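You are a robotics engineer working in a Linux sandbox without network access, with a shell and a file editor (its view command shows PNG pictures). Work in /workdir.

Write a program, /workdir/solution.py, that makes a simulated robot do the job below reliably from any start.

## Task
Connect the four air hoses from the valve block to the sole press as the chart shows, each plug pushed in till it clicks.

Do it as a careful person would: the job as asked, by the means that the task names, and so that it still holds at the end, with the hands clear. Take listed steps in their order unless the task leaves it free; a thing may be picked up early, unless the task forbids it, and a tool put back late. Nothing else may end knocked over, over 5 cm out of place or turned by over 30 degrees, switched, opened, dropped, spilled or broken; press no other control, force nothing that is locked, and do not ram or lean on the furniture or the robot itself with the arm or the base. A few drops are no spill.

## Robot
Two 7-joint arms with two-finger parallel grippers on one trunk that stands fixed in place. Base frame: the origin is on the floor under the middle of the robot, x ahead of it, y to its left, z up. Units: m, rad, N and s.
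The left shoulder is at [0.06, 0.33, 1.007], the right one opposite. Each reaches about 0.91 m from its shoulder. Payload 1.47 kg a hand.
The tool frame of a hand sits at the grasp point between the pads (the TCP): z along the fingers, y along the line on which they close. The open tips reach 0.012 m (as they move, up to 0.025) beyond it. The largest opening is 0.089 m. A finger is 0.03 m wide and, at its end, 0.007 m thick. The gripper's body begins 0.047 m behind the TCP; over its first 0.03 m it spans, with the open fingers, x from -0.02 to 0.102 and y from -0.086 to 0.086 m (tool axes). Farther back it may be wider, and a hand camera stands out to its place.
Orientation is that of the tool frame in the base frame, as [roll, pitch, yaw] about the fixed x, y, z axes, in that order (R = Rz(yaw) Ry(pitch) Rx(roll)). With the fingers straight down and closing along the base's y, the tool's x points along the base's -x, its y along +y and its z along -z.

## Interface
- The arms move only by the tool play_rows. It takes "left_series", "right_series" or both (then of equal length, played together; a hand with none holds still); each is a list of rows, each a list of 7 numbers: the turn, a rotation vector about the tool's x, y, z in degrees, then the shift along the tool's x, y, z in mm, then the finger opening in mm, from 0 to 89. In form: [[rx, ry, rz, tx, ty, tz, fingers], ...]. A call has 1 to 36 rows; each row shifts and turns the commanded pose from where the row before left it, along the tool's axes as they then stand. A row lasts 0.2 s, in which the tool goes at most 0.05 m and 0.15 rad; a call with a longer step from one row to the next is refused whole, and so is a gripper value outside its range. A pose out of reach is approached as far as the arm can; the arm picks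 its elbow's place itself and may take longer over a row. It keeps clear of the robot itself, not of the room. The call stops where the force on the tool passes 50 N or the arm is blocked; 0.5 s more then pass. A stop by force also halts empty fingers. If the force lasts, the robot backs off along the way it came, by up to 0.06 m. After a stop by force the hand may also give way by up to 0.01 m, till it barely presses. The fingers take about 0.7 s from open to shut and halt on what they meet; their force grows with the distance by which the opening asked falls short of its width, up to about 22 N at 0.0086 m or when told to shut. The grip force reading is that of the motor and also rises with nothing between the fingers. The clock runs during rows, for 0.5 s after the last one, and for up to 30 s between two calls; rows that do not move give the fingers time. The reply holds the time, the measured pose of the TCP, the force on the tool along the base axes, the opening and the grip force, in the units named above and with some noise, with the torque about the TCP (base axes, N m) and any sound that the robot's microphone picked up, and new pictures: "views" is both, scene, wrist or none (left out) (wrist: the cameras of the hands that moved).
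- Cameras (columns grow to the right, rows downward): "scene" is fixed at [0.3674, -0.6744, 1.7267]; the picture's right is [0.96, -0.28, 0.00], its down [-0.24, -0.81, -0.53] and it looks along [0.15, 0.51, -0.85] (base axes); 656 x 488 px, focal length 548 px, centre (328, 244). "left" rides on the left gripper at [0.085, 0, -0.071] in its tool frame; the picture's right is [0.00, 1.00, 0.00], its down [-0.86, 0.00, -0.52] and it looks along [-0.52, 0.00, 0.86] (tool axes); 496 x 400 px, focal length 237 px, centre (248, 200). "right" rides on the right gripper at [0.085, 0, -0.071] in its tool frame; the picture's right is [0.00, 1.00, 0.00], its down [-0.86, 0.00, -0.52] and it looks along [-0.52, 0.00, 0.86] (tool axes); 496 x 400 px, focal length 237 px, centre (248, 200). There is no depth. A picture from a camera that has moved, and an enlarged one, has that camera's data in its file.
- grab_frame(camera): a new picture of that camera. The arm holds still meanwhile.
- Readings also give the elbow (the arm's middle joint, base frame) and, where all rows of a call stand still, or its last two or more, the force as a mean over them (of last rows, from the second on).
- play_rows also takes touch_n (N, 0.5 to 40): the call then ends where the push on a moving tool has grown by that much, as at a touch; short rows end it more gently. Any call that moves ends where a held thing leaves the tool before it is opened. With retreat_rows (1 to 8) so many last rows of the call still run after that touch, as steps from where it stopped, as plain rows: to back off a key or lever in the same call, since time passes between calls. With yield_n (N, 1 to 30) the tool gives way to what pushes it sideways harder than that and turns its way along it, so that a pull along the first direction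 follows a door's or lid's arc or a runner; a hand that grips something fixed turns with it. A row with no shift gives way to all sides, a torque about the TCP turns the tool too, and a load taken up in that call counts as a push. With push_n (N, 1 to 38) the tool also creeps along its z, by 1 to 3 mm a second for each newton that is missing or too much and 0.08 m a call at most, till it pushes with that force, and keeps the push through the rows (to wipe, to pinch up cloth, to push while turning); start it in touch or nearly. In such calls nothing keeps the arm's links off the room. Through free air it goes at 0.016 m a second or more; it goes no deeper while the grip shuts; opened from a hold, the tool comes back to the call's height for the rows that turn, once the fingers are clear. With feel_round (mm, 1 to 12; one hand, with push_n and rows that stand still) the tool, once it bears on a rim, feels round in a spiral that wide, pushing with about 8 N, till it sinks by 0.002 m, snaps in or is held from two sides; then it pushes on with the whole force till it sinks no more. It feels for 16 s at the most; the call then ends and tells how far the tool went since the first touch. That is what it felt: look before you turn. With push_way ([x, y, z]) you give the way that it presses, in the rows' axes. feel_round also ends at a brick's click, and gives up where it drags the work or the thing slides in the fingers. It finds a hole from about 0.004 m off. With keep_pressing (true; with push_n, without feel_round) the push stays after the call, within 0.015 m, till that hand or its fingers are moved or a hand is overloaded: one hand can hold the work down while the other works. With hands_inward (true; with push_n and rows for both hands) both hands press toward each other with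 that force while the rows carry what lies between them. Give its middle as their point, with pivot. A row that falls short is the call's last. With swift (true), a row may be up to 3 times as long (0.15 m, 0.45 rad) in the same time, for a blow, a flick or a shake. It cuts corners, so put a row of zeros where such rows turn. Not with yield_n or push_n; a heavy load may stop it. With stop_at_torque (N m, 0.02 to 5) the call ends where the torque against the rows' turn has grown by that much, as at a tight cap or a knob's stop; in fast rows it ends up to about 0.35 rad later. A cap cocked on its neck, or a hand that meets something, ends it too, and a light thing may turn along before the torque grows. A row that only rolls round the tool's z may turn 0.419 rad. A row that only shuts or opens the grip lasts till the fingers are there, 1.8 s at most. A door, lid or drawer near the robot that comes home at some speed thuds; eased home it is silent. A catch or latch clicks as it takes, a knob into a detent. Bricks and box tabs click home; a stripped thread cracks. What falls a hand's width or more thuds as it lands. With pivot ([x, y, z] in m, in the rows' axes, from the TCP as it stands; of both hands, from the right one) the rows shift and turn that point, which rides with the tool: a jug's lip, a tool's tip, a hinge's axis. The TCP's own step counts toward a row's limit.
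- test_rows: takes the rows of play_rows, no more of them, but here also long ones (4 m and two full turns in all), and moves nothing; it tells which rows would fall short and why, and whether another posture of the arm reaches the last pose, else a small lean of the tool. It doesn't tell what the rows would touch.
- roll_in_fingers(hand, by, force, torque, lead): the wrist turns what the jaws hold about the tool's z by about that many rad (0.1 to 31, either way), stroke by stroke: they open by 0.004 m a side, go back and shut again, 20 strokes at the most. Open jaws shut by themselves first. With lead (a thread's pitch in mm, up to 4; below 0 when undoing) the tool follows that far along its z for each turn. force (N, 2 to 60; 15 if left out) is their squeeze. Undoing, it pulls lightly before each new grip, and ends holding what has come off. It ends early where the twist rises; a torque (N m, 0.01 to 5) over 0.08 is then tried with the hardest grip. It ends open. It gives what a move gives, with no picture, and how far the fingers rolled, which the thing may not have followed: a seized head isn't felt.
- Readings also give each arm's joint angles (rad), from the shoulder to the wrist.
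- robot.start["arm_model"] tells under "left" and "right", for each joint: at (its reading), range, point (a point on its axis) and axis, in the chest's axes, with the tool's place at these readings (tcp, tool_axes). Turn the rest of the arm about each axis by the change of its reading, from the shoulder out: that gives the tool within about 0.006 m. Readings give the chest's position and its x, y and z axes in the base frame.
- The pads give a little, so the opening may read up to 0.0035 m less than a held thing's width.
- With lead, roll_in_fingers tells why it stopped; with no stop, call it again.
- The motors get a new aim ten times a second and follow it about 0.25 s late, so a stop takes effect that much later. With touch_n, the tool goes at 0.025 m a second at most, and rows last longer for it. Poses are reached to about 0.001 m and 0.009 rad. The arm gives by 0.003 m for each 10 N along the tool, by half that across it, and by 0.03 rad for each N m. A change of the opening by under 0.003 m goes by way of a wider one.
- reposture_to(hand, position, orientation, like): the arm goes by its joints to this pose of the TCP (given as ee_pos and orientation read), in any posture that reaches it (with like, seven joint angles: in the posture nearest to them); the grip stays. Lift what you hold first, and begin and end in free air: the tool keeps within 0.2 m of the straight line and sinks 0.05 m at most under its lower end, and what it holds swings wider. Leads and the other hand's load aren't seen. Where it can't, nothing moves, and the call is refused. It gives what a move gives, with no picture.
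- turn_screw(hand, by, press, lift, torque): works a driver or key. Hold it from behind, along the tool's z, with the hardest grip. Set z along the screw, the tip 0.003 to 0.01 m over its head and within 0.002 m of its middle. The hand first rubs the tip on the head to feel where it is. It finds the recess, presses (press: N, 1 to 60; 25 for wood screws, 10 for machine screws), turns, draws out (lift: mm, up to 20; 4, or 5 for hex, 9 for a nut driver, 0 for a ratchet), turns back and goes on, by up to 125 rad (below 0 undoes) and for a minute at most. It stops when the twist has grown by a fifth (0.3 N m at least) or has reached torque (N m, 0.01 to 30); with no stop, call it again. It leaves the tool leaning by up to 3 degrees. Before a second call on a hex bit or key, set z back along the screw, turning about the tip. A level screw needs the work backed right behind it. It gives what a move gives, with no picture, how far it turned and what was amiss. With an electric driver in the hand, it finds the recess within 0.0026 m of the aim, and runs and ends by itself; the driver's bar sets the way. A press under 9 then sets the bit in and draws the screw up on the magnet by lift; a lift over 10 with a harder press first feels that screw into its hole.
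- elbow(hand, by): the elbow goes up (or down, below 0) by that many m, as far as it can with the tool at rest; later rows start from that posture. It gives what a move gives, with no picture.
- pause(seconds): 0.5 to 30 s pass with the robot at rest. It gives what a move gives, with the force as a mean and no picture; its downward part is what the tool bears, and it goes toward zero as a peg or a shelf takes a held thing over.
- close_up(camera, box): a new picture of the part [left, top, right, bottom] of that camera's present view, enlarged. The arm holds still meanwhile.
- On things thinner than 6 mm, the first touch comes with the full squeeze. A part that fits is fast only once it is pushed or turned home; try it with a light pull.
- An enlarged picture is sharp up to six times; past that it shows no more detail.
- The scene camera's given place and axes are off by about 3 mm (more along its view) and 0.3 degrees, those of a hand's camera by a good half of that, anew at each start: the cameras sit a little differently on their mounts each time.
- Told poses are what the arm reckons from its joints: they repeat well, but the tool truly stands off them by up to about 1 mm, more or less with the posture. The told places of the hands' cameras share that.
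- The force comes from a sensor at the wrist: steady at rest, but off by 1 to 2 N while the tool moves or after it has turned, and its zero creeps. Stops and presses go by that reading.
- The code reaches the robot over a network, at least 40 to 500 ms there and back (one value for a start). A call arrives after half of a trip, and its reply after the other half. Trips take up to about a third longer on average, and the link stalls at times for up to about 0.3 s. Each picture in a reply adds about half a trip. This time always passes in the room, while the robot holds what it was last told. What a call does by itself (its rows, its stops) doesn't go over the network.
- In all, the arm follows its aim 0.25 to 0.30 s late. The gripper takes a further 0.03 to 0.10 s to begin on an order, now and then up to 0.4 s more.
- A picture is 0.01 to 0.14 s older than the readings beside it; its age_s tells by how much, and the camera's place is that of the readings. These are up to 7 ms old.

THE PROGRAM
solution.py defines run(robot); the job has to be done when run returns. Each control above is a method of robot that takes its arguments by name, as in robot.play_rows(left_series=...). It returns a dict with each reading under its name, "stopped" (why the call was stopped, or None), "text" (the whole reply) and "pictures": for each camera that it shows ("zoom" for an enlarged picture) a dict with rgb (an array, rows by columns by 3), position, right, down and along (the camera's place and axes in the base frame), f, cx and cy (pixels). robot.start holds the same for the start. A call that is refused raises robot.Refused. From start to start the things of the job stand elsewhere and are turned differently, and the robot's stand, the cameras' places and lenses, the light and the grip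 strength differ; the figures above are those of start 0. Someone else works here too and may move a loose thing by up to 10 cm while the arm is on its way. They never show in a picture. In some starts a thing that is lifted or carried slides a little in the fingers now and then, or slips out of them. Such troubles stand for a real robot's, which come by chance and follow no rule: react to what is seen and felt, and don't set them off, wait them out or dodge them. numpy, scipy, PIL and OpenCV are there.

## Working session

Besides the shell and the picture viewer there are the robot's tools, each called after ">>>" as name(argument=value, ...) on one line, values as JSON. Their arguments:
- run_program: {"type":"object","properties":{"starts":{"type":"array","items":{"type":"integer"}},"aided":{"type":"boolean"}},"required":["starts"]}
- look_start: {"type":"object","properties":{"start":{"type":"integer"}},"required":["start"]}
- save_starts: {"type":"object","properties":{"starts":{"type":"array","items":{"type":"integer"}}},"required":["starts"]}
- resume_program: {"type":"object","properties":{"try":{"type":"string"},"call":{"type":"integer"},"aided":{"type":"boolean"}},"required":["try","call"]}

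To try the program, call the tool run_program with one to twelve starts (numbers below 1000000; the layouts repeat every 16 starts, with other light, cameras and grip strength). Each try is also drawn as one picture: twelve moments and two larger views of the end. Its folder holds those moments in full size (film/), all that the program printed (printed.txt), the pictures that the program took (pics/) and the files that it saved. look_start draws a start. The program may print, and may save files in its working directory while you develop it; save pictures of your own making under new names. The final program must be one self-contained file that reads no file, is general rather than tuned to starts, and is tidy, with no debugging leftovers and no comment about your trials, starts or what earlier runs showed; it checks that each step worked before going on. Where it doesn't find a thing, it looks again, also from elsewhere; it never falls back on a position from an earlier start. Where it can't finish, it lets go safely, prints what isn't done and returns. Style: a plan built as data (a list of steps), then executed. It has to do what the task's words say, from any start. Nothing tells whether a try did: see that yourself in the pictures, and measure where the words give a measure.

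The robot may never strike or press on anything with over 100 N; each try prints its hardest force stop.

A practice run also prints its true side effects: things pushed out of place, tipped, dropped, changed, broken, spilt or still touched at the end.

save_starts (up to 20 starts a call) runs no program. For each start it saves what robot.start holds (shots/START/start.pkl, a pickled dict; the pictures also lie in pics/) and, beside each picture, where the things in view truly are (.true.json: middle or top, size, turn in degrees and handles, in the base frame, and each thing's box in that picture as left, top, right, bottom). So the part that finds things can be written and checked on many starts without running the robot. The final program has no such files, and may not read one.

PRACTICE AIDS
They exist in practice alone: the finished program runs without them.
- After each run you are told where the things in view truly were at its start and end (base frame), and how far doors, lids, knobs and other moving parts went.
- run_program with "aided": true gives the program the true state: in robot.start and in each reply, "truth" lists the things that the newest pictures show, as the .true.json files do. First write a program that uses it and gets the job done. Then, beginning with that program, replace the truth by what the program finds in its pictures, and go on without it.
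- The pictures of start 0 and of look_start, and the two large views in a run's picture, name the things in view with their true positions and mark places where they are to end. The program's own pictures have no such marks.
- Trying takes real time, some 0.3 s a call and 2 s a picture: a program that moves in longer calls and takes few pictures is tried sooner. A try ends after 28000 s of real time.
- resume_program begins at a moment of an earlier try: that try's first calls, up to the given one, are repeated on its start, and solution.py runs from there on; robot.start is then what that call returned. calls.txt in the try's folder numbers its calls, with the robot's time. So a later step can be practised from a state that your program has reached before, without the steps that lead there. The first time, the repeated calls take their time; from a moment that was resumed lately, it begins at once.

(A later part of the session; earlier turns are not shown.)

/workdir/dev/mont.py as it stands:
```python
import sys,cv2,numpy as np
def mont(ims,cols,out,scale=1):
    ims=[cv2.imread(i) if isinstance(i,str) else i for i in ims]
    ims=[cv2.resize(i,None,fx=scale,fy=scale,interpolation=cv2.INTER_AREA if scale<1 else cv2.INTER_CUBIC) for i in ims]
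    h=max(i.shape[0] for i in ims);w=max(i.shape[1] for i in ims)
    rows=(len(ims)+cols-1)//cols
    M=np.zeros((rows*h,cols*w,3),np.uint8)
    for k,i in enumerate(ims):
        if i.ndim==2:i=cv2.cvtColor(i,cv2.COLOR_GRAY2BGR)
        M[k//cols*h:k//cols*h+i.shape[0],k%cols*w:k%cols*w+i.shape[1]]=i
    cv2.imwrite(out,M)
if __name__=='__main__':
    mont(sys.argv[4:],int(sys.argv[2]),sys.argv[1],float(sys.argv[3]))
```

>>> run_program(starts=[0], aided=true)

```text
start 0: the program ran to its end; ended at 14 s after 20 calls; force stops 0; side effects: none; picture: runs/002_start0/film.png
truly, at the start (base frame, m): green air hose middle [0.513, 0.108, 0.743]; green hose plug middle [0.475, 0.364, 0.747], turned -6.0 degrees; green hose plug middle [0.55, -0.151, 0.747], turned -8.0 degrees; red air hose middle [0.566, 0.103, 0.743]; red hose plug middle [0.566, 0.3, 0.747], turned -139.0 degrees; red hose plug middle [0.565, -0.095, 0.747], turned -127.0 degrees; blue air hose middle [0.48, 0.001, 0.743]; blue hose plug middle [0.534, 0.293, 0.747], turned 176.0 degrees; blue hose plug middle [0.456, -0.293, 0.747], turned 148.0 degrees; yellow air hose middle [0.523, -0.271, 0.743]; yellow hose plug middle [0.506, -0.064, 0.747], turned -132.0 degrees; yellow hose plug middle [0.539, -0.479, 0.747], turned -146.0 degrees
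truly, at the end (base frame, m): green air hose middle [0.513, 0.108, 0.743]; green hose plug middle [0.475, 0.364, 0.747], turned -6.0 degrees; green hose plug middle [0.55, -0.151, 0.747], turned -8.0 degrees; red air hose middle [0.566, 0.103, 0.743]; red hose plug middle [0.566, 0.3, 0.747], turned -139.0 degrees; red hose plug middle [0.565, -0.095, 0.747], turned -127.0 degrees; blue air hose middle [0.48, 0.001, 0.743]; blue hose plug middle [0.534, 0.293, 0.747], turned 176.0 degrees; blue hose plug middle [0.456, -0.293, 0.747], turned 148.0 degrees; yellow air hose middle [0.523, -0.271, 0.743]; yellow hose plug middle [0.506, -0.064, 0.747], turned -132.0 degrees; yellow hose plug middle [0.539, -0.479, 0.747], turned -146.0 degrees; hose chart middle [0.979, 0.032, 0.873], turned -91.0 degrees
rr [-0.0006  0.0002  0.0008] [ 0.0004  0.007  -0.0016] None 14.2 [0.412, 0.323, -0.164, 1.676, 0.059, 1.154, -2.911]
{'stopped': None, 'text': 'taken', 'taken': '', 'truth': [{'name': 'green air hose', 'centre': [0.513, 0.108, 0.743], 'corners': [[0.552, -0.129, 0.747], [0.472, 0.342, 0.747], [0.472, 0.342, 0.747], [0.552, -0.129, 0.747]], 'top_z': 0.747}, {'name': 'green hose plug', 'centre': [0.475, 0.364, 0.747], 'size': [0.014, 0.016, 0.048], 'yaw': -6.0, 'tilt': 90, 'foot_top_z': [0.74, 0.754]}, {'name': 'green hose plug', 'centre': [0.55, -0.151, 0.747], 'size': [0.014, 0.016, 0.048], 'yaw': -8.0, 'tilt': 90, 'foot_top_z': [0.74, 0.754]}, {'name': 'red air hose', 'centre': [0.566, 0.103, 0.743], 'corners': [[0.565, -0.074, 0.747], [0.566, 0.278, 0.747], [0.566, 0.278, 0.747], [0.565, -0.074, 0.747]], 'top_z': 0.747}, {'name': 'red hose plug', 'centre': [0.566, 0.3, 0.747], 'size': [0.014, 0.016, 0.048], 'yaw': -139.0, 'tilt': 90, 'foot_top_z': [0.74, 0.754]}, {'name':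 'red hose plug', 'centre': [0.565, -0.095, 0.747], 'size': [0.014, 0.016, 0.048], 'yaw': -127.0, 'tilt': 90, 'foot_top_z': [0.74, 0.754]}, {'name': 'blue air hose', 'centre': [0.48, 0.001, 0.743], 'corners': [[0.53, 0.272, 0.747], [0.53, 0.272, 0.747], [0.458, -0.272, 0.747], [0.458, -0.272, 0.747]], 'top_z': 0.747}, {'name': 'blue hose plug', 'centre': [0.534, 0.293, 0.747], 'size': [0.014, 0.016, 0.048], 'yaw': 176.0, 'tilt': 90, 'foot_top_z': [0.74, 0.754]}, {'name': 'blue hose plug', 'centre': [0.456, -0.293, 0.747], 'size': [0.014, 0.016, 0.048], 'yaw': 148.0, 'tilt': 90, 'foot_top_z': [0.74, 0.754]}, {'name': 'yellow air hose', 'centre': [0.523, -0.271, 0.743], 'corners': [[0.537, -0.457, 0.747], [0.507, -0.086, 0.747], [0.507, -0.086, 0.747], [0.537, -0.457, 0.747]], 'top_z': 0.747}, {'name': 'yellow hose plug', 'centre': [0.506, -0.064, 0.747], 'size': [0.014, 0.016, 0.048], 'yaw': -132.0, 'tilt': 90, 'foot_top_z': [0.74, 0.754]}, {'name': 'yellow hose plug', 'centre': [0.539, -0.479, 0.747], 'size': [0.014, 0.016, 0.048], 'yaw': -146.0, 'tilt': 90, 'foot_top_z': [0.74, 0.754]}, {'name': 'hose chart', 'centre': [0.979, 0.032, 0.873], 'size': [0.42, 0.193, 0.265], 'yaw': -91.0, 'tilt': 0, 'foot_top_z': [0.74, 1.005]}]}
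right {'position': array([ 0.5142, -0.1801,  1.0216]), 'right': array([-0.0003,  1.    ,  0.0007]), 'down': array([ 0.8603, -0.0001,  0.5099]), 'along': array([ 0.5099,  0.0007, -0.8603]), 'f': 237.0, 'cx': 248.0, 'cy': 200.0, 'age_s': 0.033, 'rgb': (400, 496, 3)}
```

```bash
cd /workdir/runs/002_start0; ls -R . | head -70; grep -v "'taken'" printed.txt | cut -c1-500; cat calls.txt | cut -c1-200
```

```text
.:
calls.txt
film
film.png
pics
pics.pkl
printed.txt
solution.py

./film:
00_0s.png
01_0s.png
02_6s.png
03_6s.png
04_6s.png
05_9s.png
06_9s.png
07_14s.png
08_14s.png
09_14s.png
10_14s.png
11_14s.png

./pics:
000_left.json
000_left.png
000_right.json
000_right.png
000_scene.json
000_scene.png
003_left.json
003_left.png
004_zoom.json
004_zoom.png
008_left.json
008_left.png
009_zoom.json
009_zoom.png
010_zoom.json
010_zoom.png
013_left.json
013_left.png
014_zoom.json
014_zoom.png
015_scene.json
015_scene.png
018_right.json
018_right.png
021_right.json
021_right.png
/workdir/runs/002_start0 ['.link', 'solution.py', 'printed.txt', 'pics'] ['Refused', 'start']
{'stopped': None, 'text': 'every row is in reach', 'every row is in reach': '', 'truth': [{'name': 'green air hose', 'centre': [0.513, 0.108, 0.743], 'corners': [[0.552, -0.129, 0.747], [0.472, 0.342, 0.747], [0.472, 0.342, 0.747], [0.552, -0.129, 0.747]], 'top_z': 0.747}, {'name': 'green hose plug', 'centre': [0.475, 0.364, 0.747], 'size': [0.014, 0.016, 0.048], 'yaw': -6.0, 'tilt': 90, 'foot_top_z': [0.74, 0.754]}, {'name': 'green hose plug', 'centre': [0.55, -0.151, 0.747], 'size': [0.014, 0.
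err [-0.0005 -0.0001  0.0008] [0.0004 0.0009 0.0034] None 3.5 [0.382, 0.754, -0.318, 1.089, 0.257, 1.679, -3.054]
clock: 3.5
left_ee_pos: [0.6195, 0.1999, 0.9208]
left_orientation: [-3.14, -0.35, 3.138]
left_ft_force: [-0.2, -0.2, 0.1]
left_torque: [0.03, -0.04, 0.01]
left_grip_width: 0.0887
left_grip_force: 0.0
left_joint angles: [0.382, 0.754, -0.318, 1.089, 0.257, 1.679, -3.054]
left_elbow: [0.2859, 0.257, 1.187]
right_ee_pos: [0.3219, -0.2226, 1.1635]
right_orientation: [3.141, 0.0, 3.141]
right_ft_force: [0.2, 0.2, -0.3]
right_torque: [-0.03, 0.04, 0.01]
right_grip_width: 0.0887
right_grip_force: 0.0
right_joint angles: [1.173, -0.696, -0.442, 1.986, -0.284, 1.794, -2.381]
right_elbow: [0.0219, -0.478, 1.2621]
left joints allow a turn about the tool's z of: [0.0, -6.283]
chest position: [0.0001, -0.0, 1.0069]
chest axes: [[1.0, 0.0, 0.0], [0.0, 1.0, 0.0], [0.0, 0.0, 1.0]]
left {'position': array([0.5638, 0.2003, 1.0172]), 'right': array([ 0.0032,  1.    , -0.0016]), 'down': array([ 0.9815, -0.0029,  0.1913]), 'along': array([ 0.1913, -0.0022, -0.9815]), 'f': 237.0, 'cx': 248.0, 'cy': 200.0, 'age_s': 0.04, 'rgb': (400, 496, 3)}
{'stopped': None, 'text': '2.00 times; it has an f, cx and cy of its own', '2.00 times; it has an f, cx and cy of its own': '', 'truth': [{'name': 'green air hose', 'centre': [0.513, 0.108, 0.743], 'corners': [[0.552, -0.129, 0.747], [0.472, 0.342, 0.747], [0.472, 0.342, 0.747], [0.552, -0.129, 0.747]], 'top_z': 0.747}, {'name': 'green hose plug', 'centre': [0.475, 0.364, 0.747], 'size': [0.014, 0.016, 0.048], 'yaw': -6.0, 'tilt': 90, 'foot_top_z': [0.74, 0.754]}, {'name': 'green hose plug', 'ce
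zoom {'position': array([0.5638, 0.2003, 1.0172]), 'right': array([ 0.0032,  1.    , -0.0017]), 'down': array([ 0.9815, -0.0029,  0.1914]), 'along': array([ 0.1914, -0.0023, -0.9815]), 'f': 473.9, 'cx': 248.0, 'cy': 200.0, 'age_s': 0.02, 'rgb': (400, 496, 3)}
{'stopped': None, 'text': 'every row is in reach', 'every row is in reach': '', 'truth': [{'name': 'green air hose', 'centre': [0.513, 0.108, 0.743], 'corners': [[0.552, -0.129, 0.747], [0.472, 0.342, 0.747], [0.472, 0.342, 0.747], [0.552, -0.129, 0.747]], 'top_z': 0.747}, {'name': 'green hose plug', 'centre': [0.475, 0.364, 0.747], 'size': [0.014, 0.016, 0.048], 'yaw': -6.0, 'tilt': 90, 'foot_top_z': [0.74, 0.754]}, {'name': 'green hose plug', 'centre': [0.55, -0.151, 0.747], 'size': [0.014, 0.
err [ 0.0003 -0.0007 -0.0008] [ 0.0006  0.002  -0.0016] None 6.1 [0.55, 0.424, -0.353, 1.831, 0.18, 0.92, -3.023]
left {'position': array([0.5152, 0.1991, 0.9313]), 'right': array([-0.0009,  1.    ,  0.001 ]), 'down': array([0.8569, 0.0003, 0.5154]), 'along': array([ 0.5154,  0.0014, -0.857 ]), 'f': 237.0, 'cx': 248.0, 'cy': 200.0, 'age_s': 0.02, 'rgb': (400, 496, 3)}
{'stopped': None, 'text': '2.00 times; it has an f, cx and cy of its own', '2.00 times; it has an f, cx and cy of its own': '', 'truth': [{'name': 'green air hose', 'centre': [0.513, 0.108, 0.743], 'corners': [[0.552, -0.129, 0.747], [0.472, 0.342, 0.747], [0.472, 0.342, 0.747], [0.552, -0.129, 0.747]], 'top_z': 0.747}, {'name': 'green hose plug', 'centre': [0.475, 0.364, 0.747], 'size': [0.014, 0.016, 0.048], 'yaw': -6.0, 'tilt': 90, 'foot_top_z': [0.74, 0.754]}, {'name': 'green hose plug', 'ce
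zoom {'position': array([0.5152, 0.1992, 0.9313]), 'right': array([-0.0009,  1.    ,  0.0011]), 'down': array([0.857 , 0.0003, 0.5154]), 'along': array([ 0.5154,  0.0015, -0.857 ]), 'f': 473.9, 'cx': 248.0, 'cy': 200.0, 'age_s': 0.047, 'rgb': (400, 496, 3)}
{'stopped': None, 'text': '4.00 times; it has an f, cx and cy of its own', '4.00 times; it has an f, cx and cy of its own': '', 'truth': [{'name': 'green air hose', 'centre': [0.513, 0.108, 0.743], 'corners': [[0.552, -0.129, 0.747], [0.472, 0.342, 0.747], [0.472, 0.342, 0.747], [0.552, -0.129, 0.747]], 'top_z': 0.747}, {'name': 'green hose plug', 'centre': [0.475, 0.364, 0.747], 'size': [0.014, 0.016, 0.048], 'yaw': -6.0, 'tilt': 90, 'foot_top_z': [0.74, 0.754]}, {'name': 'green hose plug', 'ce
zoom {'position': array([0.5152, 0.1992, 0.9313]), 'right': array([-0.001 ,  1.    ,  0.0011]), 'down': array([0.857 , 0.0003, 0.5154]), 'along': array([ 0.5154,  0.0015, -0.857 ]), 'f': 947.9, 'cx': 248.0, 'cy': 200.0, 'age_s': 0.037, 'rgb': (400, 496, 3)}
{'stopped': None, 'text': 'every row is in reach', 'every row is in reach': '', 'truth': [{'name': 'green air hose', 'centre': [0.513, 0.108, 0.743], 'corners': [[0.552, -0.129, 0.747], [0.472, 0.342, 0.747], [0.472, 0.342, 0.747], [0.552, -0.129, 0.747]], 'top_z': 0.747}, {'name': 'green hose plug', 'centre': [0.475, 0.364, 0.747], 'size': [0.014, 0.016, 0.048], 'yaw': -6.0, 'tilt': 90, 'foot_top_z': [0.74, 0.754]}, {'name': 'green hose plug', 'centre': [0.55, -0.151, 0.747], 'size': [0.014, 0.
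err [ 0.0005 -0.0013  0.0004] [-0.0017 -0.0011 -0.0053] None 8.8 [-0.026, 0.548, 0.098, 1.695, -0.033, 1.25, -3.056]
left {'position': array([0.5042, 0.2983, 0.917 ]), 'right': array([-0.0029,  1.    ,  0.0047]), 'down': array([0.9809, 0.0019, 0.1945]), 'along': array([ 0.1945,  0.0051, -0.9809]), 'f': 237.0, 'cx': 248.0, 'cy': 200.0, 'age_s': 0.046, 'rgb': (400, 496, 3)}
{'stopped': None, 'text': '4.00 times; it has an f, cx and cy of its own', '4.00 times; it has an f, cx and cy of its own': '', 'truth': [{'name': 'green air hose', 'centre': [0.513, 0.108, 0.743], 'corners': [[0.552, -0.129, 0.747], [0.472, 0.342, 0.747], [0.472, 0.342, 0.747], [0.552, -0.129, 0.747]], 'top_z': 0.747}, {'name': 'green hose plug', 'centre': [0.475, 0.364, 0.747], 'size': [0.014, 0.016, 0.048], 'yaw': -6.0, 'tilt': 90, 'foot_top_z': [0.74, 0.754]}, {'name': 'green hose plug', 'ce
zoom {'position': array([0.5042, 0.2984, 0.917 ]), 'right': array([-0.0031,  1.    ,  0.0047]), 'down': array([0.9809, 0.0021, 0.1946]), 'along': array([ 0.1946,  0.0051, -0.9809]), 'f': 947.9, 'cx': 248.0, 'cy': 200.0, 'age_s': 0.05, 'rgb': (400, 496, 3)}
scene {'position': array([ 0.3674, -0.6744,  1.7267]), 'right': array([ 0.959 , -0.2833,  0.    ]), 'down': array([-0.2399, -0.8123, -0.5316]), 'along': array([ 0.1506,  0.5098, -0.847 ]), 'f': 547.5, 'cx': 328.0, 'cy': 244.0, 'age_s': 0.099, 'rgb': (488, 656, 3)}
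{'stopped': None, 'text': 'right hand would fall short: row 9, 10 (row 9: the arm is stretched; short by 0.013 m and 0.017 rad; no clear posture reaches the last pose from here; it does with the tool turned by [0.349, -0.367, -0.122] rad about the base axes)', 'right hand would fall short': 'row 9, 10 (row 9: the arm is stretched; short by 0.013 m and 0.017 rad; no clear posture reaches the last pose from here; it does with the tool turned by [0.349, -0.367, -0.122] rad about the base axes)', 't
err [-0.0472 -0.0059  0.0204] [-0.0017 -0.0471  0.0003] None 12.3 [0.3, 0.997, -0.454, 0.361, 0.44, 2.112, -2.983]
right {'position': array([ 0.572 , -0.1862,  1.1139]), 'right': array([0.0013, 1.    , 0.0032]), 'down': array([ 0.9707, -0.002 ,  0.2401]), 'along': array([ 0.2401,  0.0028, -0.9707]), 'f': 237.0, 'cx': 248.0, 'cy': 200.0, 'age_s': 0.015, 'rgb': (400, 496, 3)}
{'stopped': None, 'text': 'every row is in reach', 'every row is in reach': '', 'truth': [{'name': 'green air hose', 'centre': [0.513, 0.108, 0.743], 'corners': [[0.552, -0.129, 0.747], [0.472, 0.342, 0.747], [0.472, 0.342, 0.747], [0.552, -0.129, 0.747]], 'top_z': 0.747}, {'name': 'green hose plug', 'centre': [0.475, 0.364, 0.747], 'size': [0.014, 0.016, 0.048], 'yaw': -6.0, 'tilt': 90, 'foot_top_z': [0.74, 0.754]}, {'name': 'green hose plug', 'centre': [0.55, -0.151, 0.747], 'size': [0.014, 0.
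err [-0.0006  0.0002  0.0008] [ 0.0004  0.007  -0.0016] None 14.2 [0.412, 0.323, -0.164, 1.676, 0.059, 1.154, -2.911]
right {'position': array([ 0.5142, -0.1801,  1.0216]), 'right': array([-0.0003,  1.    ,  0.0007]), 'down': array([ 0.8603, -0.0001,  0.5099]), 'along': array([ 0.5099,  0.0007, -0.8603]), 'f': 237.0, 'cx': 248.0, 'cy': 200.0, 'age_s': 0.033, 'rgb': (400, 496, 3)}
1 0.1 s test_rows
2 3.5 s play_rows
3 3.6 s grab_frame
4 3.8 s close_up
5 4.0 s test_rows
6 6.1 s play_rows
7 6.2 s grab_frame
8 6.3 s close_up
9 6.5 s close_up
10 6.7 s test_rows
11 8.8 s play_rows
12 8.9 s grab_frame
13 9.1 s close_up
14 9.3 s grab_frame
15 9.4 s test_rows
16 12.3 s play_rows
17 12.4 s grab_frame
18 12.6 s test_rows
19 14.2 s play_rows
20 14.3 s grab_frame
```

```bash
cd /workdir; P=runs/002_start0/pics; python3 dev/mont.py pics/a.png 3 1.2 $P/003_left.png $P/004_zoom.png $P/008_left.png $P/009_zoom.png $P/010_zoom.png $P/013_left.png $P/014_zoom.png $P/018_right.png $P/021_right.png
```

```text
(no output)
```

View /workdir/pics/a.png

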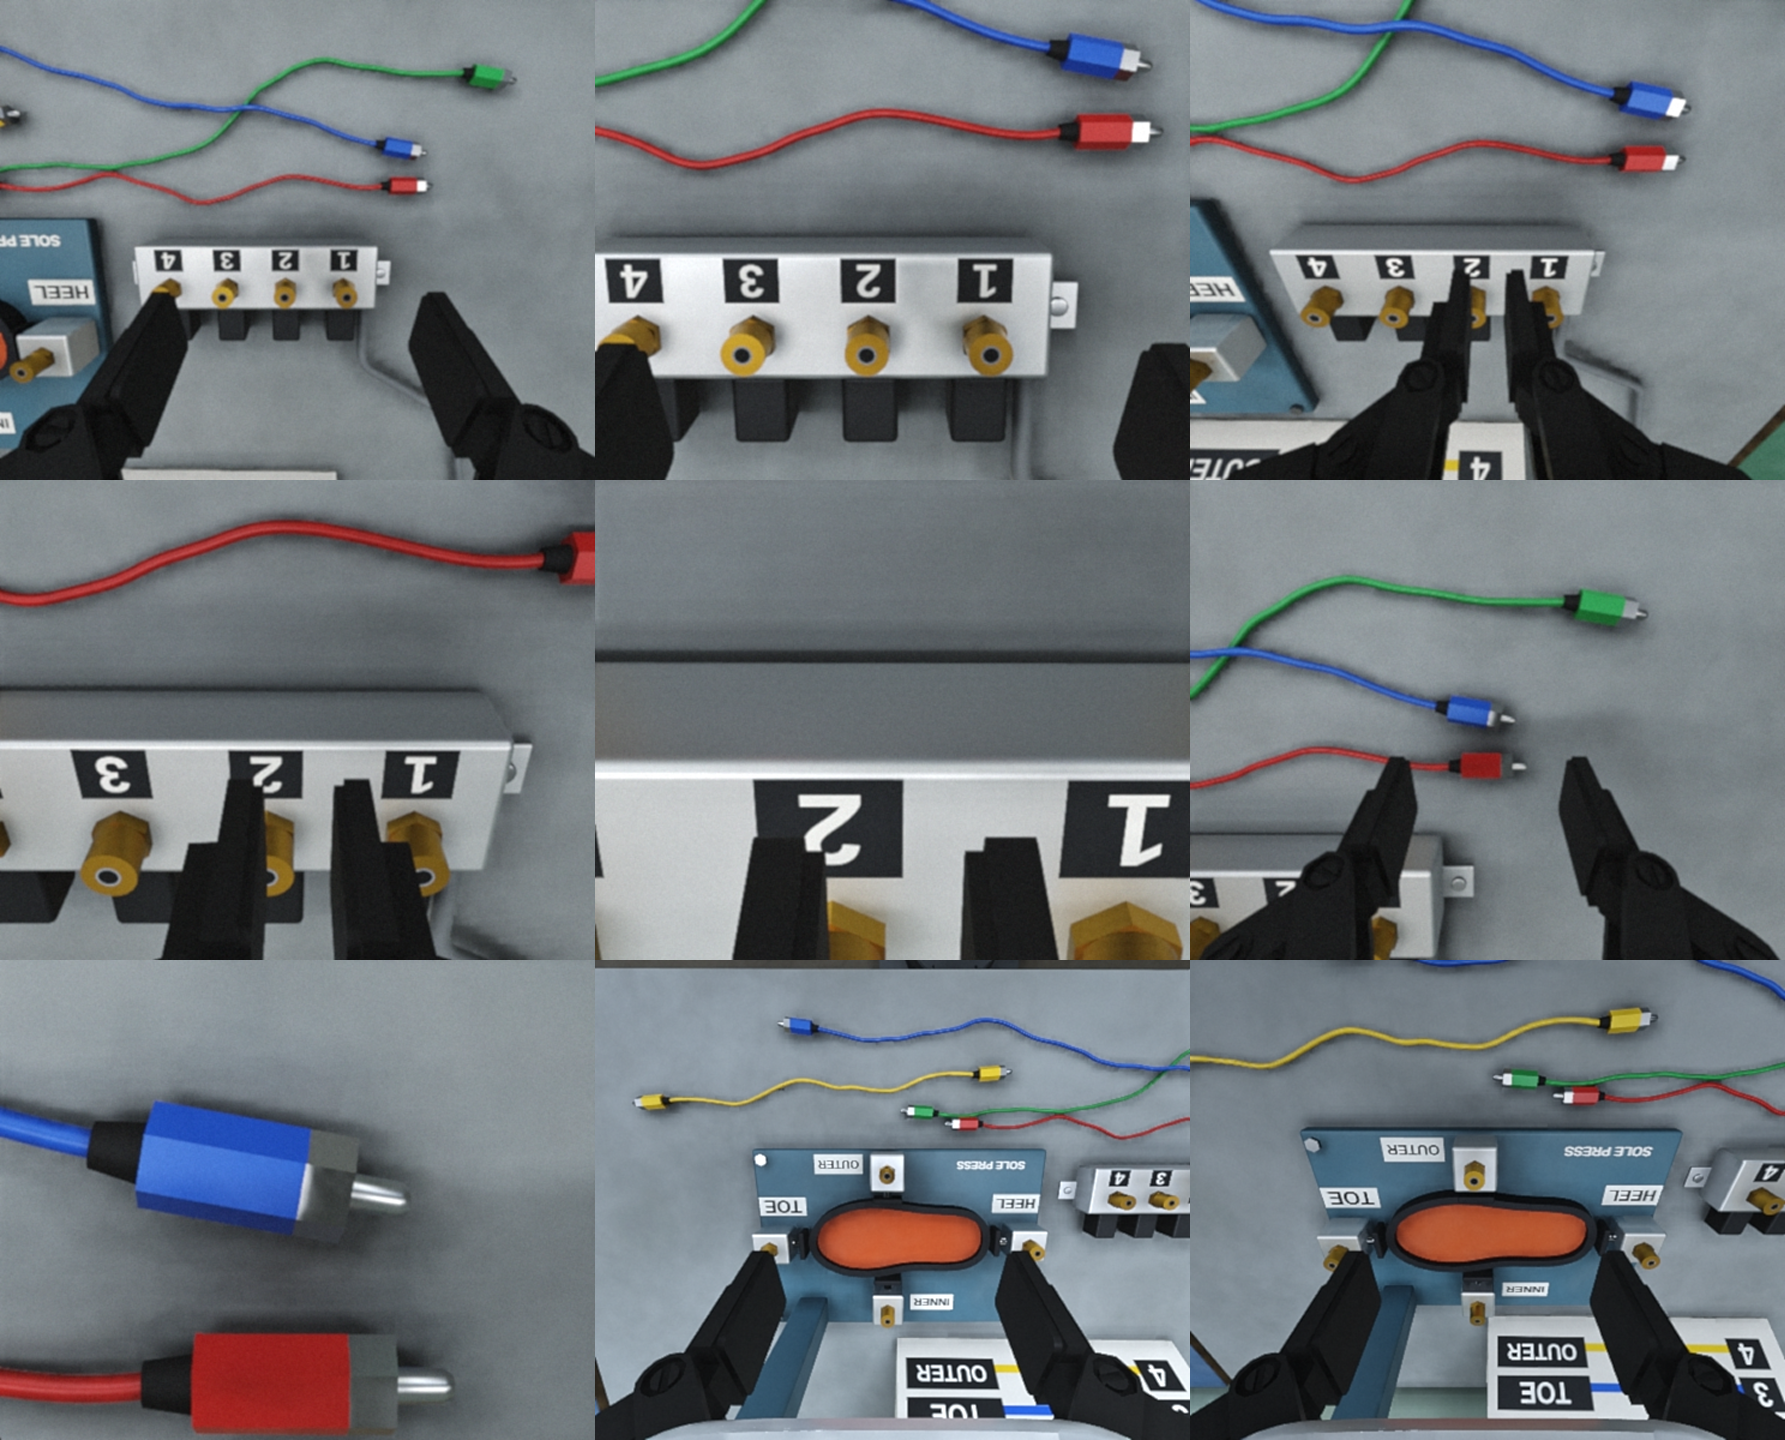

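```bash
cd /workdir; cat > dev/geo.py <<'E'
import numpy as np, json, cv2, pickle
np.set_printoptions(precision=4,suppress=True,linewidth=170)
def load(path):
    path=path.replace('.png','').replace('.json','')
    p=json.load(open(path+'.json'))
    for k in ('position','right','down','along'): p[k]=np.array(p[k])
    p['rgb']=cv2.imread(path+'.png')[:,:,::-1].copy()
    return p
def ray(p,u,v):
    d=p['along']+p['right']*(u-p['cx'])/p['f']+p['down']*(v-p['cy'])/p['f']
    return d/np.linalg.norm(d)
def onz(p,u,v,z):
    d=ray(p,u,v); return p['position']+d*(z-p['position'][2])/d[2]
def tri(obs):
    A=np.zeros((3,3));b=np.zeros(3)
    for p,u,v in obs:
        d=ray(p,u,v);M=np.eye(3)-np.outer(d,d);A+=M;b+=M@p['position']
    X=np.linalg.solve(A,b)
    return X,[round(1000*np.linalg.norm(np.cross(ray(p,u,v),X-p['position'])),2) for p,u,v in obs]
def proj(p,X):
    d=np.asarray(X)-p['position'];z=d@p['along']
    return np.stack([p['cx']+p['f']*(d@p['right'])/z,p['cy']+p['f']*(d@p['down'])/z],-1)
E
python3 - <<'E'
import sys; sys.path.insert(0,'dev')
from geo import *
P='runs/002_start0/pics/'
for n in ['003_left','004_zoom','008_left','009_zoom','018_right','021_right']:
    p=load(P+n); hsv=cv2.cvtColor(p['rgb'],cv2.COLOR_RGB2HSV)
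    m=((hsv[...,0]>14)&(hsv[...,0]<26)&(hsv[...,1]>120)&(hsv[...,2]>70)).astype(np.uint8)
    cs,h=cv2.findContours(m,cv2.RETR_CCOMP,cv2.CHAIN_APPROX_NONE)
    print(n,[(c[:,0].mean(0).round(1).tolist(),len(c)) for c,hh in zip(cs,h[0]) if hh[3]>=0])
im=[cv2.resize(cv2.imread(P+n+'.png')[120:330,80:430],None,fx=4,fy=4,interpolation=cv2.INTER_CUBIC) for n in ['018_right','021_right']]
cv2.imwrite('pics/a.png',np.vstack(im))
E
```

```text
003_left [([17.2, 310.4], 25), ([236.5, 247.6], 24), ([184.9, 248.0], 24), ([288.5, 247.6], 24)]
004_zoom [([329.7, 295.8], 51), ([225.8, 295.8], 51), ([122.0, 296.0], 50), ([47.6, 276.5], 12)]
008_left [([217.4, 387.3], 30), ([1.0, 322.0], 4), ([6.0, 314.0], 4), ([168.7, 265.1], 31), ([103.1, 265.0], 32)]
009_zoom [([89.9, 330.5], 58), ([117.0, 294.0], 4)]
018_right [([243.2, 301.2], 17), ([368.7, 244.2], 17), ([480.5, 201.9], 16), ([444.7, 202.1], 17), ([243.2, 179.9], 23)]
021_right [([486.8, 205.3], 23), ([236.3, 184.2], 25)]
```

View /workdir/pics/a.png

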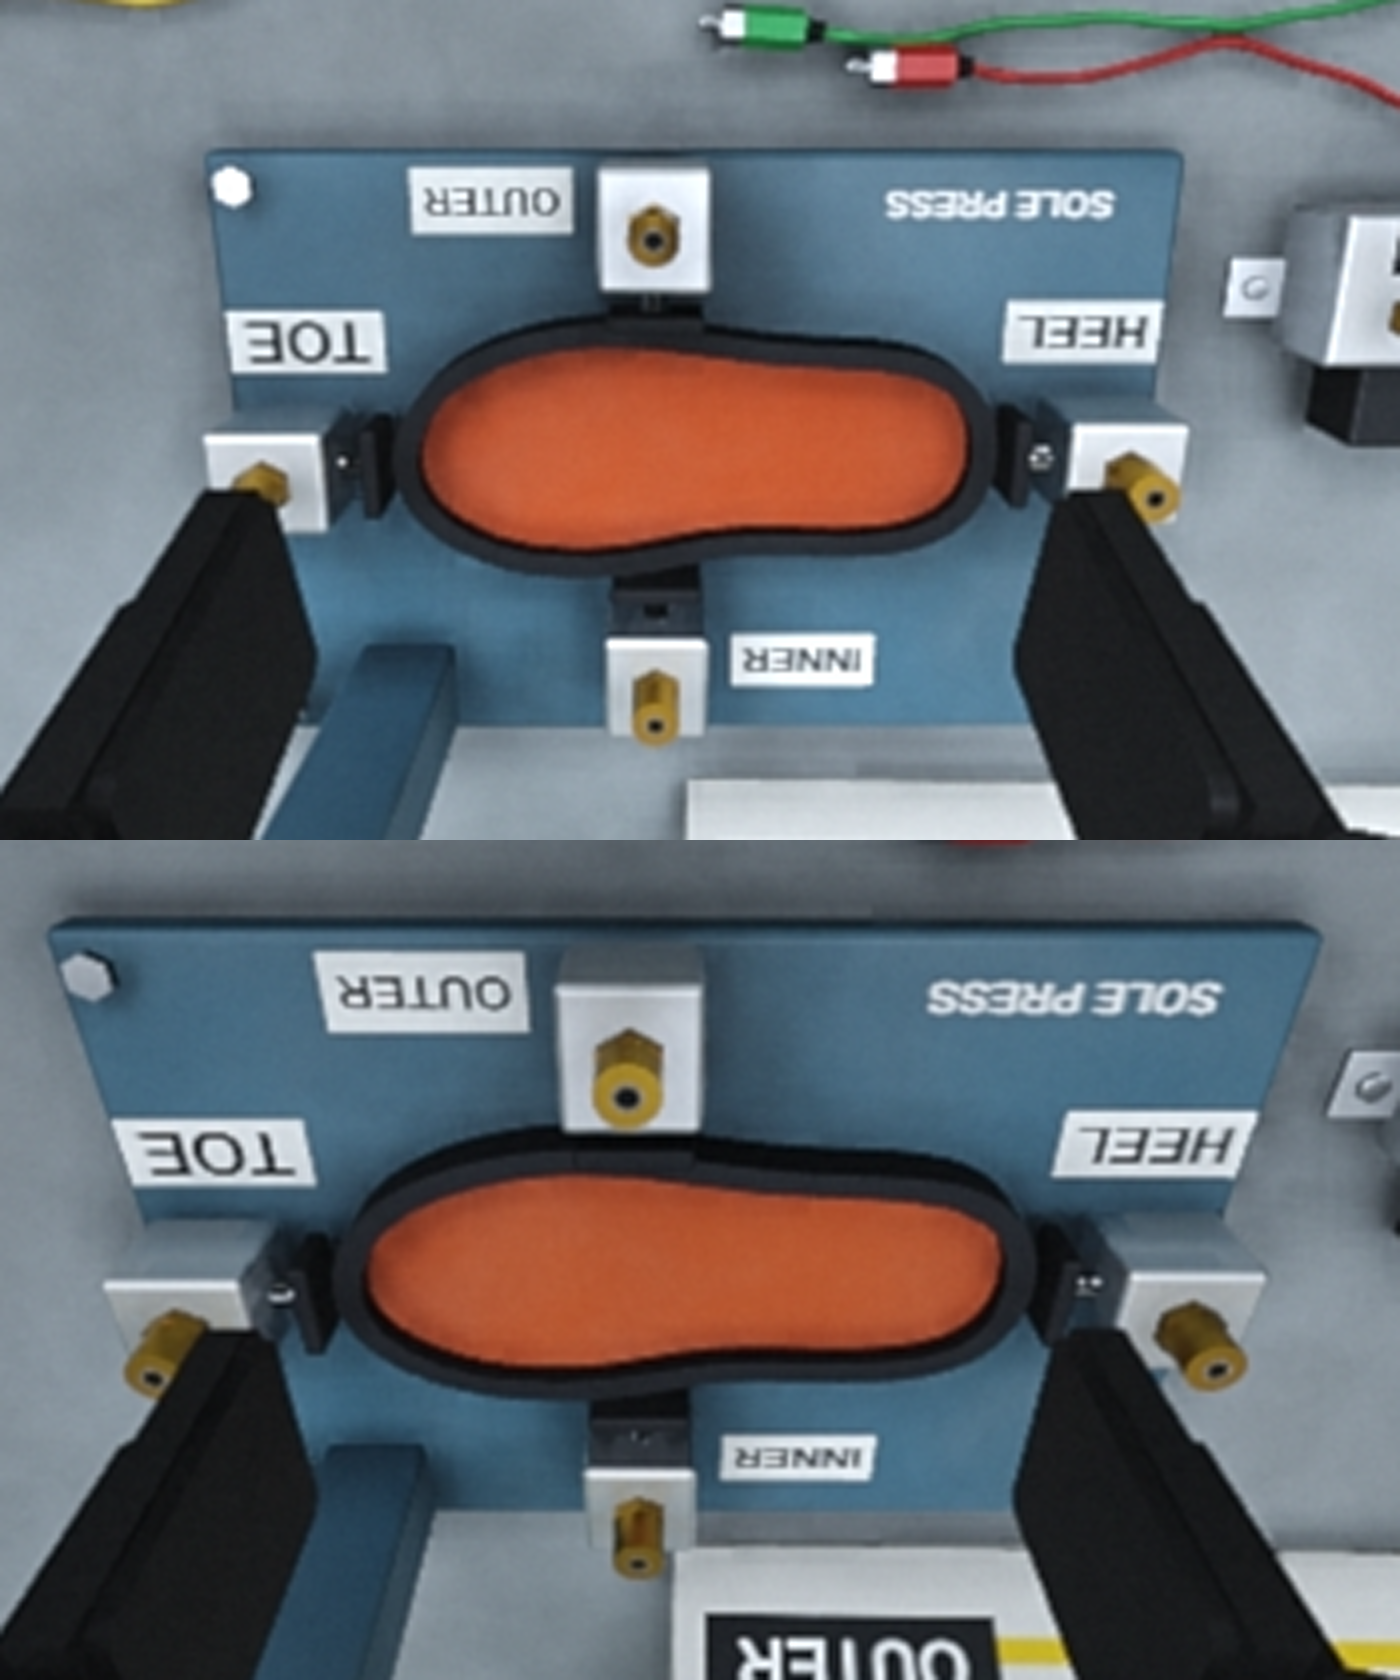

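```bash
cd /workdir; python3 - <<'E'
import sys; sys.path.insert(0,'dev')
from geo import *
P='runs/002_start0/pics/'
a,b,c,d,e,f=[load(P+n) for n in ['003_left','004_zoom','008_left','009_zoom','018_right','021_right']]
print('v3',tri([(b,122,296),(d,89.9,330.5)]), tri([(b,122,296),(d,89.9,330.5),(e,480.5,201.9)]))
print('v4',tri([(c,103.1,265),(e,444.7,202.1),(f,486.8,205.3)]))
E=lambda x,y:(e,80+(x+.5)/4-.5,120+(y+.5)/4-.5)
F=lambda x,y:(f,80+(x+.5)/4-.5,120+(y-840+.5)/4-.5)
print('heel',tri([(a,17.2,310.4),E(1155,498),F(1219,1369)]))
print('outer',tri([E(653,241),F(626,1098)]))
print('inner',tri([E(655,725),F(638,1564)]))
print('plate',tri([E(207,152),F(50,928)]),tri([E(1183,155),F(1320,932)]))
print('blocktop',tri([E(1187,426),F(1265,1275)]))
print('sole',tri([E(423,455),F(369,1272)]))
for z in (0.81,0.812):
  print(z,[onz(b,u,296,z) for u in (329.7,225.8,122)],onz(*E(1155,498),z),onz(*E(653,241),z),onz(*E(655,725),z),onz(*F(153,1379),z))
print('post base',onz(*E(365,648),.752),onz(*E(455,648),.752),'plate far',onz(*E(600,727),.752))
s=load(P+'000_scene')
print('scene v1',proj(s,onz(b,329.7,296,.812)))
# all layouts: valve and press from the wrist cameras
for st in range(16):
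    p=load(f'shots/{st}/pics/000_scene'); hsv=cv2.cvtColor(p['rgb'],cv2.COLOR_RGB2HSV)
    m=((hsv[...,0]>4)&(hsv[...,0]<14)&(hsv[...,1]>120)&(hsv[...,2]>100)).astype(np.uint8)
    n,l,stt,ce=cv2.connectedComponentsWithStats(m);k=1+np.argmax(stt[1:,4]);v,u=np.nonzero(l==k)
    X=np.array([onz(p,a,b,0.785) for a,b in zip(u,v)]);w,V=np.linalg.eigh(np.cov(X[:,:2].T))
    print(st,X.mean(0),np.degrees(np.arctan(V[0,1]/V[1,1])).round(1))
E
```

```text
v3 (array([0.6538, 0.1381, 0.7994]), [np.float64(0.09), np.float64(0.09)]) (array([0.6546, 0.1373, 0.7974]), [np.float64(0.33), np.float64(0.92), np.float64(1.03)])
v4 (array([0.6539, 0.086 , 0.7982]), [np.float64(0.6), np.float64(0.24), np.float64(0.41)])
heel (array([ 0.7086, -0.0207,  0.8148]), [np.float64(1.43), np.float64(0.38), np.float64(1.2)])
outer (array([ 0.62  , -0.1918,  0.8124]), [np.float64(0.11), np.float64(0.11)])
inner (array([ 0.799 , -0.1922,  0.8121]), [np.float64(0.12), np.float64(0.12)])
plate (array([ 0.5957, -0.3605,  0.7513]), [np.float64(0.37), np.float64(0.37)]) (array([0.5973, 0.008 , 0.7507]), [np.float64(0.01), np.float64(0.01)])
blocktop (array([0.6912, 0.0004, 0.7908]), [np.float64(0.0), np.float64(0.0)])
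sole (array([ 0.7147, -0.2854,  0.7584]), [np.float64(0.01), np.float64(0.01)])
0.81 [array([0.6497, 0.2375, 0.81  ]), array([0.6495, 0.1894, 0.81  ]), array([0.6494, 0.1412, 0.81  ])] [ 0.7106 -0.0184  0.81  ] [ 0.6203 -0.1919  0.81  ] [ 0.8006 -0.1923  0.81  ] [ 0.7155 -0.3361  0.81  ]
0.812 [array([0.6488, 0.2372, 0.812 ]), array([0.6487, 0.1895, 0.812 ]), array([0.6486, 0.1418, 0.812 ])] [ 0.7097 -0.0195  0.812 ] [ 0.62   -0.1919  0.812 ] [ 0.7991 -0.1923  0.812 ] [ 0.7136 -0.3347  0.812 ]
post base [ 0.8057 -0.3178  0.752 ] [ 0.8058 -0.2792  0.752 ] plate far [ 0.8451 -0.2177  0.752 ]
scene v1 [332.9724 106.5796]
0 [ 0.7092 -0.18    0.785 ] -1.4
1 [ 0.6946 -0.2475  0.785 ] -1.8
2 [ 0.6155 -0.0735  0.785 ] -0.3
3 [ 0.7015 -0.0066  0.785 ] 0.0
4 [ 0.6564 -0.1051  0.785 ] -0.3
5 [ 0.5981 -0.0099  0.785 ] 0.2
6 [ 0.6963 -0.1404  0.785 ] -1.8
7 [ 0.6518 -0.1473  0.785 ] -1.3
8 [ 0.7075 -0.1505  0.785 ] -0.3
9 [ 0.6428 -0.1529  0.785 ] -1.8
10 [ 0.6937 -0.2038  0.785 ] 0.4
11 [ 0.7039 -0.0583  0.785 ] -0.2
12 [ 0.6473 -0.0493  0.785 ] -0.3
13 [ 0.6584 -0.0073  0.785 ] -0.2
14 [ 0.6482 -0.2425  0.785 ] -1.7
15 [ 0.6509 -0.1938  0.785 ] -2.0
```

```bash
cd /workdir; cat > dev/x_lib.py <<'E'
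import numpy as np, pickle, time, os, cv2
from scipy.spatial.transform import Rotation as Rot
np.set_printoptions(precision=4,suppress=True,linewidth=170)
UP=np.array([0,0,1.])
def unit(v): v=np.asarray(v,float); return v/np.linalg.norm(v)
def rot(w): return cv2.Rodrigues(np.asarray(w,float))[0]
def rotvec(R): return Rot.from_matrix(R).as_rotvec()
class Arm:
    def __init__(s,start,h):
        m=start['arm_model'][h]; C=np.array(start['chest axes']).T; c=np.array(start['chest position'])
        s.q0=np.array(m['at']); s.lo,s.hi=np.array(m['range']).T
        s.P=np.array(m['point'])@C.T+c; s.A=np.array([unit(C@a) for a in m['axis']])
        s.p=C@m['tcp']+c; s.R=Rot.from_matrix(C@np.array(m['tool_axes']).T).as_matrix()
    def fk(s,q):
        R=np.eye(3);t=np.zeros(3);P=np.empty((7,3));A=np.empty((7,3))
        for i in range(7):
            P[i]=R@s.P[i]+t;A[i]=R@s.A[i]
            R=R@rot(s.A[i]*(q[i]-s.q0[i]));t=P[i]-R@s.P[i]
        return R@s.p+t,R@s.R,P,A
    def ik(s,p,R,q,it=60):
        q=np.array(q,float)
        for k in range(it):
            p1,R1,P,A=s.fk(q);e=np.r_[p-p1,0.3*cv2.Rodrigues(R@R1.T)[0][:,0]]
            if e@e<1e-8: return q
            J=np.vstack([np.cross(A,p1-P).T,0.3*A.T])
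            d=J.T@np.linalg.solve(J@J.T+(1e-4+0.1*(e@e))*np.eye(6),e)
            q=np.clip(q+d*min(1,0.4/abs(d).max()),s.lo+.03,s.hi-.03)
        return None
CAM=np.array([0.085,0,-0.071]); CAMR=np.array([[0,1,0],[-.8563,0,-.5165],[-.5165,0,.8563]]).T
def proj(p,X):
    d=np.asarray(X)-p['position'];z=d@p['along']
    return np.stack([p['cx']+p['f']*(d@p['right'])/z,p['cy']+p['f']*(d@p['down'])/z],-1)
class B:
    def __init__(s,robot):
        s.robot=robot;s.r=robot.start
        s.g={h:s.r[h+'_grip_width']*1000 if s.r[h+'_grip_force']<3 else 0 for h in('left','right')}
    def pose(s,h): return np.array(s.r[h+'_ee_pos']),Rot.from_euler('xyz',s.r[h+'_orientation']).as_matrix()
    def show(s,h,tag=''):
        r=s.r
        print(tag,h,r['clock'],r[h+'_ee_pos'],'F',r[h+'_ft_force'],'w',r[h+'_grip_width'],r[h+'_grip_force'],'q',r[h+'_joint angles'],r['stopped'],{k:v for k,v in r.items() if not k.startswith(('left_','right_','chest')) and k not in('text','pictures','truth','clock','stopped')})
    def go(s,h,p,R=None,g=None,step=0.04,**k):
        p0,R0=s.pose(h); R=R0 if R is None else R
        if g is not None: s.g[h]=g
        w=rotvec(R0.T@R)
        n=min(36,int(max(np.linalg.norm(p-p0)/step,np.linalg.norm(w)/0.13))+1)
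        rows=[[float(x) for x in [*np.degrees(w/n),*((R0@rot(w*i/n)).T@(p-p0)/n*1000),s.g[h]]] for i in range(n)]
        s.r=s.robot.play_rows(**{h+'_series':rows},**k)
        p1,R1=s.pose(h); s.show(h,'go err %s %s'%((p1-p)*1000,rotvec(R1@R.T)))
    def grip(s,h,g,n=1,**k):
        s.g[h]=g; s.r=s.robot.play_rows(**{h+'_series':[[0,0,0,0,0,0,g]]*n},**k); s.show(h,'grip')
    def snap(s,h,X=None,z=1):
        if X is None: return s.robot.grab_frame(camera=h)['pictures'][h]
        if h=='scene': c=s.scene;W,H=656,488
        else:
            p,R=s.pose(h);M=R@CAMR;c=dict(position=p+R@CAM,right=M[:,0],down=M[:,1],along=M[:,2],f=237,cx=248,cy=200);W,H=496,400
        u,v=proj(c,X);w,hh=W/z/2,H/z/2;u=np.clip(u,w,W-w);v=np.clip(v,hh,H-hh)
        return s.robot.close_up(camera=h,box=[float(x) for x in(u-w,v-hh,u+w,v+hh)])['pictures']['zoom']
    def truth(s,name):
        r=s.robot.grab_frame(camera='scene'); s.scene=r['pictures']['scene']
        t=[t for t in r['truth'] if t['name'].startswith(name)];print(t);return t
def toolR(a,up,al):
    """a: plug axis, up: side from which the hand comes"""
    z=a*np.cos(al)-up*np.sin(al); x=a*np.sin(al)+up*np.cos(al)
    return np.column_stack([x,np.cross(z,x),z])
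def lookat(eye,X,down):
    a=unit(X-eye);r=unit(np.cross(down,a));R=np.column_stack([r,np.cross(a,r),a])@CAMR.T
    R=Rot.from_matrix(R).as_matrix()
    return eye-R@CAM,R
E
cat > dev/x1.py <<'E'
def run(robot):
    b=B(robot); h='left'; al=np.radians(45)
    c=np.array([0.475,0.364,0.747]); a=unit([0.003,0.022,0])
    R=toolR(a,UP,al); corner=np.array([-0.015,0,0.023])
    g=c-0.004*a; g[2]=0.740
    p=g-R@corner
    b.go(h,p+UP*0.04,R,30); b.snap(h); b.snap(h,c,3)
    b.grip(h,30,2);b.grip(h,30,2)
    for i in range(3):
        b.r=robot.play_rows(left_series=[[0,0,0,0,0.3*(1 if i<2 else -2),0,30]]); b.show(h)
    b.go(h,p+UP*0.008,R);b.snap(h,c,3)
    b.go(h,p-UP*0.006,R,step=0.001,touch_n=3)
    b.go(h,b.pose(h)[0]+UP*0.001,R)
    b.truth('green'); b.snap('scene',c,5)
    b.grip(h,0); b.snap(h,c,3);b.truth('green')
    b.go(h,p+UP*0.08,R); b.snap(h,c+UP*0.08,3); b.truth('green')
    S=np.array([0.6542,0.2392,0.7985])
    R2=toolR(-UP,unit([-1,1,0]),al)
    gt=corner+R.T@UP*0.0065; tip=gt+R.T@a*0.028
    b.go(h,S+UP*0.06-R2@tip,R2); b.snap(h,S+UP*0.08,3);b.truth('green')
    b.go(h,S+UP*0.008-R2@tip,R2); b.snap(h); b.snap(h,S+UP*0.015,4)
    b.go('right',*lookat(S+np.array([-.15,-.18,.14]),S,unit([.15,.18,0])))
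    b.snap('right');b.snap('right',S+UP*0.025,6);b.truth('green');b.snap('scene',S,5)
E
cat dev/x_lib.py dev/x1.py > solution.py
```

```text
(no output)
```

>>> run_program(starts=[0], aided=true)

```text
start 0: the program ran to its end; ended at 23 s after 31 calls; force stops 0; side effects: none; picture: runs/003_start0/film.png
truly, at the start (base frame, m): green air hose middle [0.513, 0.108, 0.743]; green hose plug middle [0.475, 0.364, 0.747], turned -6.0 degrees; green hose plug middle [0.55, -0.151, 0.747], turned -8.0 degrees; red air hose middle [0.566, 0.103, 0.743]; red hose plug middle [0.566, 0.3, 0.747], turned -139.0 degrees; red hose plug middle [0.565, -0.095, 0.747], turned -127.0 degrees; blue air hose middle [0.48, 0.001, 0.743]; blue hose plug middle [0.534, 0.293, 0.747], turned 176.0 degrees; blue hose plug middle [0.456, -0.293, 0.747], turned 148.0 degrees; yellow air hose middle [0.523, -0.271, 0.743]; yellow hose plug middle [0.506, -0.064, 0.747], turned -132.0 degrees; yellow hose plug middle [0.539, -0.479, 0.747], turned -146.0 degrees
truly, at the end (base frame, m): green air hose middle [0.513, 0.108, 0.743]; green hose plug middle [0.475, 0.364, 0.747], turned -6.0 degrees; green hose plug middle [0.55, -0.151, 0.747], turned -8.0 degrees; red air hose middle [0.566, 0.103, 0.743]; red hose plug middle [0.566, 0.3, 0.747], turned -139.0 degrees; red hose plug middle [0.565, -0.095, 0.747], turned -127.0 degrees; blue air hose middle [0.48, 0.001, 0.743]; blue hose plug middle [0.534, 0.293, 0.747], turned 176.0 degrees; blue hose plug middle [0.456, -0.293, 0.747], turned 148.0 degrees; yellow air hose middle [0.523, -0.271, 0.743]; yellow hose plug middle [0.539, -0.479, 0.747], turned -146.0 degrees; hose chart middle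 [0.979, 0.032, 0.873], turned -91.0 degrees
reen air hose', 'centre': [0.513, 0.108, 0.743], 'corners': [[0.552, -0.129, 0.747], [0.472, 0.342, 0.747], [0.472, 0.342, 0.747], [0.552, -0.129, 0.747]], 'top_z': 0.747}, {'name': 'green hose plug', 'centre': [0.475, 0.364, 0.747], 'size': [0.014, 0.016, 0.048], 'yaw': -6.0, 'tilt': 90, 'foot_top_z': [0.74, 0.754]}, {'name': 'green hose plug', 'centre': [0.55, -0.151, 0.747], 'size': [0.014, 0.016, 0.048], 'yaw': -8.0, 'tilt': 90, 'foot_top_z': [0.74, 0.754]}]
go err [-190.5962   32.8962   10.7431] [ 1.244   0.6226 -0.3059] left 16.8 [0.4492, 0.2865, 0.9029] F [-0.3, -0.1, 0.0] w 0.0 18.2 q [2.423, -1.714, -1.117, 2.101, -1.564, 2.641, -3.061] None {'left hand out of reach, approached as far as the arm can': 'row 1 (row 1: joint 7 at its end (1 is at the shoulder); short by 0.017 m and 0.122 rad)', "left joints allow a turn about the tool's z of": [0.0, -6.109]}
[{'name': 'green air hose', 'centre': [0.513, 0.108, 0.743], 'corners': [[0.552, -0.129, 0.747], [0.472, 0.342, 0.747], [0.472, 0.342, 0.747], [0.552, -0.129, 0.747]], 'top_z': 0.747}, {'name': 'green hose plug', 'centre': [0.475, 0.364, 0.747], 'size': [0.014, 0.016, 0.048], 'yaw': -6.0, 'tilt': 90, 'foot_top_z': [0.74, 0.754]}, {'name': 'green hose plug', 'centre': [0.55, -0.151, 0.747], 'size': [0.014, 0.016, 0.048], 'yaw': -8.0, 'tilt': 90, 'foot_top_z': [0.74, 0.754]}]
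go err [-190.1962   32.8962   62.7431] [ 1.2332  0.6153 -0.305 ] left 18.0 [0.4496, 0.2865, 0.9029] F [-0.1, 0.0, 0.0] w 0.0 18.2 q [2.429, -1.747, -1.094, 2.108, -1.587, 2.662, -3.065] None {'left hand out of reach, approached as far as the arm can': 'row 1 (row 1: joint 7 at its end (1 is at the shoulder); short by 0.018 m and 0.122 rad)', "left joints allow a turn about the tool's z of": [0.0, -5.76]}
go err [-0.1963  0.7244 -0.3992] [-0.0043  0.0018  0.0018] right 22.5 [0.5734, 0.1432, 0.9154] F [-0.2, -0.1, -0.1] w 0.0887 0.1 q [2.962, -1.131, -1.749, 1.562, -1.36, 0.981, -2.623] None {"right joints allow a turn about the tool's z of": [5.76, -0.349]}
[{'name': 'green air hose', 'centre': [0.513, 0.108, 0.743], 'corners': [[0.552, -0.129, 0.747], [0.472, 0.342, 0.747], [0.472, 0.342, 0.747], [0.552, -0.129, 0.747]], 'top_z': 0.747}, {'name': 'green hose plug', 'centre': [0.475, 0.364, 0.747], 'size': [0.014, 0.016, 0.048], 'yaw': -6.0, 'tilt': 90, 'foot_top_z': [0.74, 0.754]}, {'name': 'green hose plug', 'centre': [0.55, -0.151, 0.747], 'size': [0.014, 0.016, 0.048], 'yaw': -8.0, 'tilt': 90, 'foot_top_z': [0.74, 0.754]}]
```

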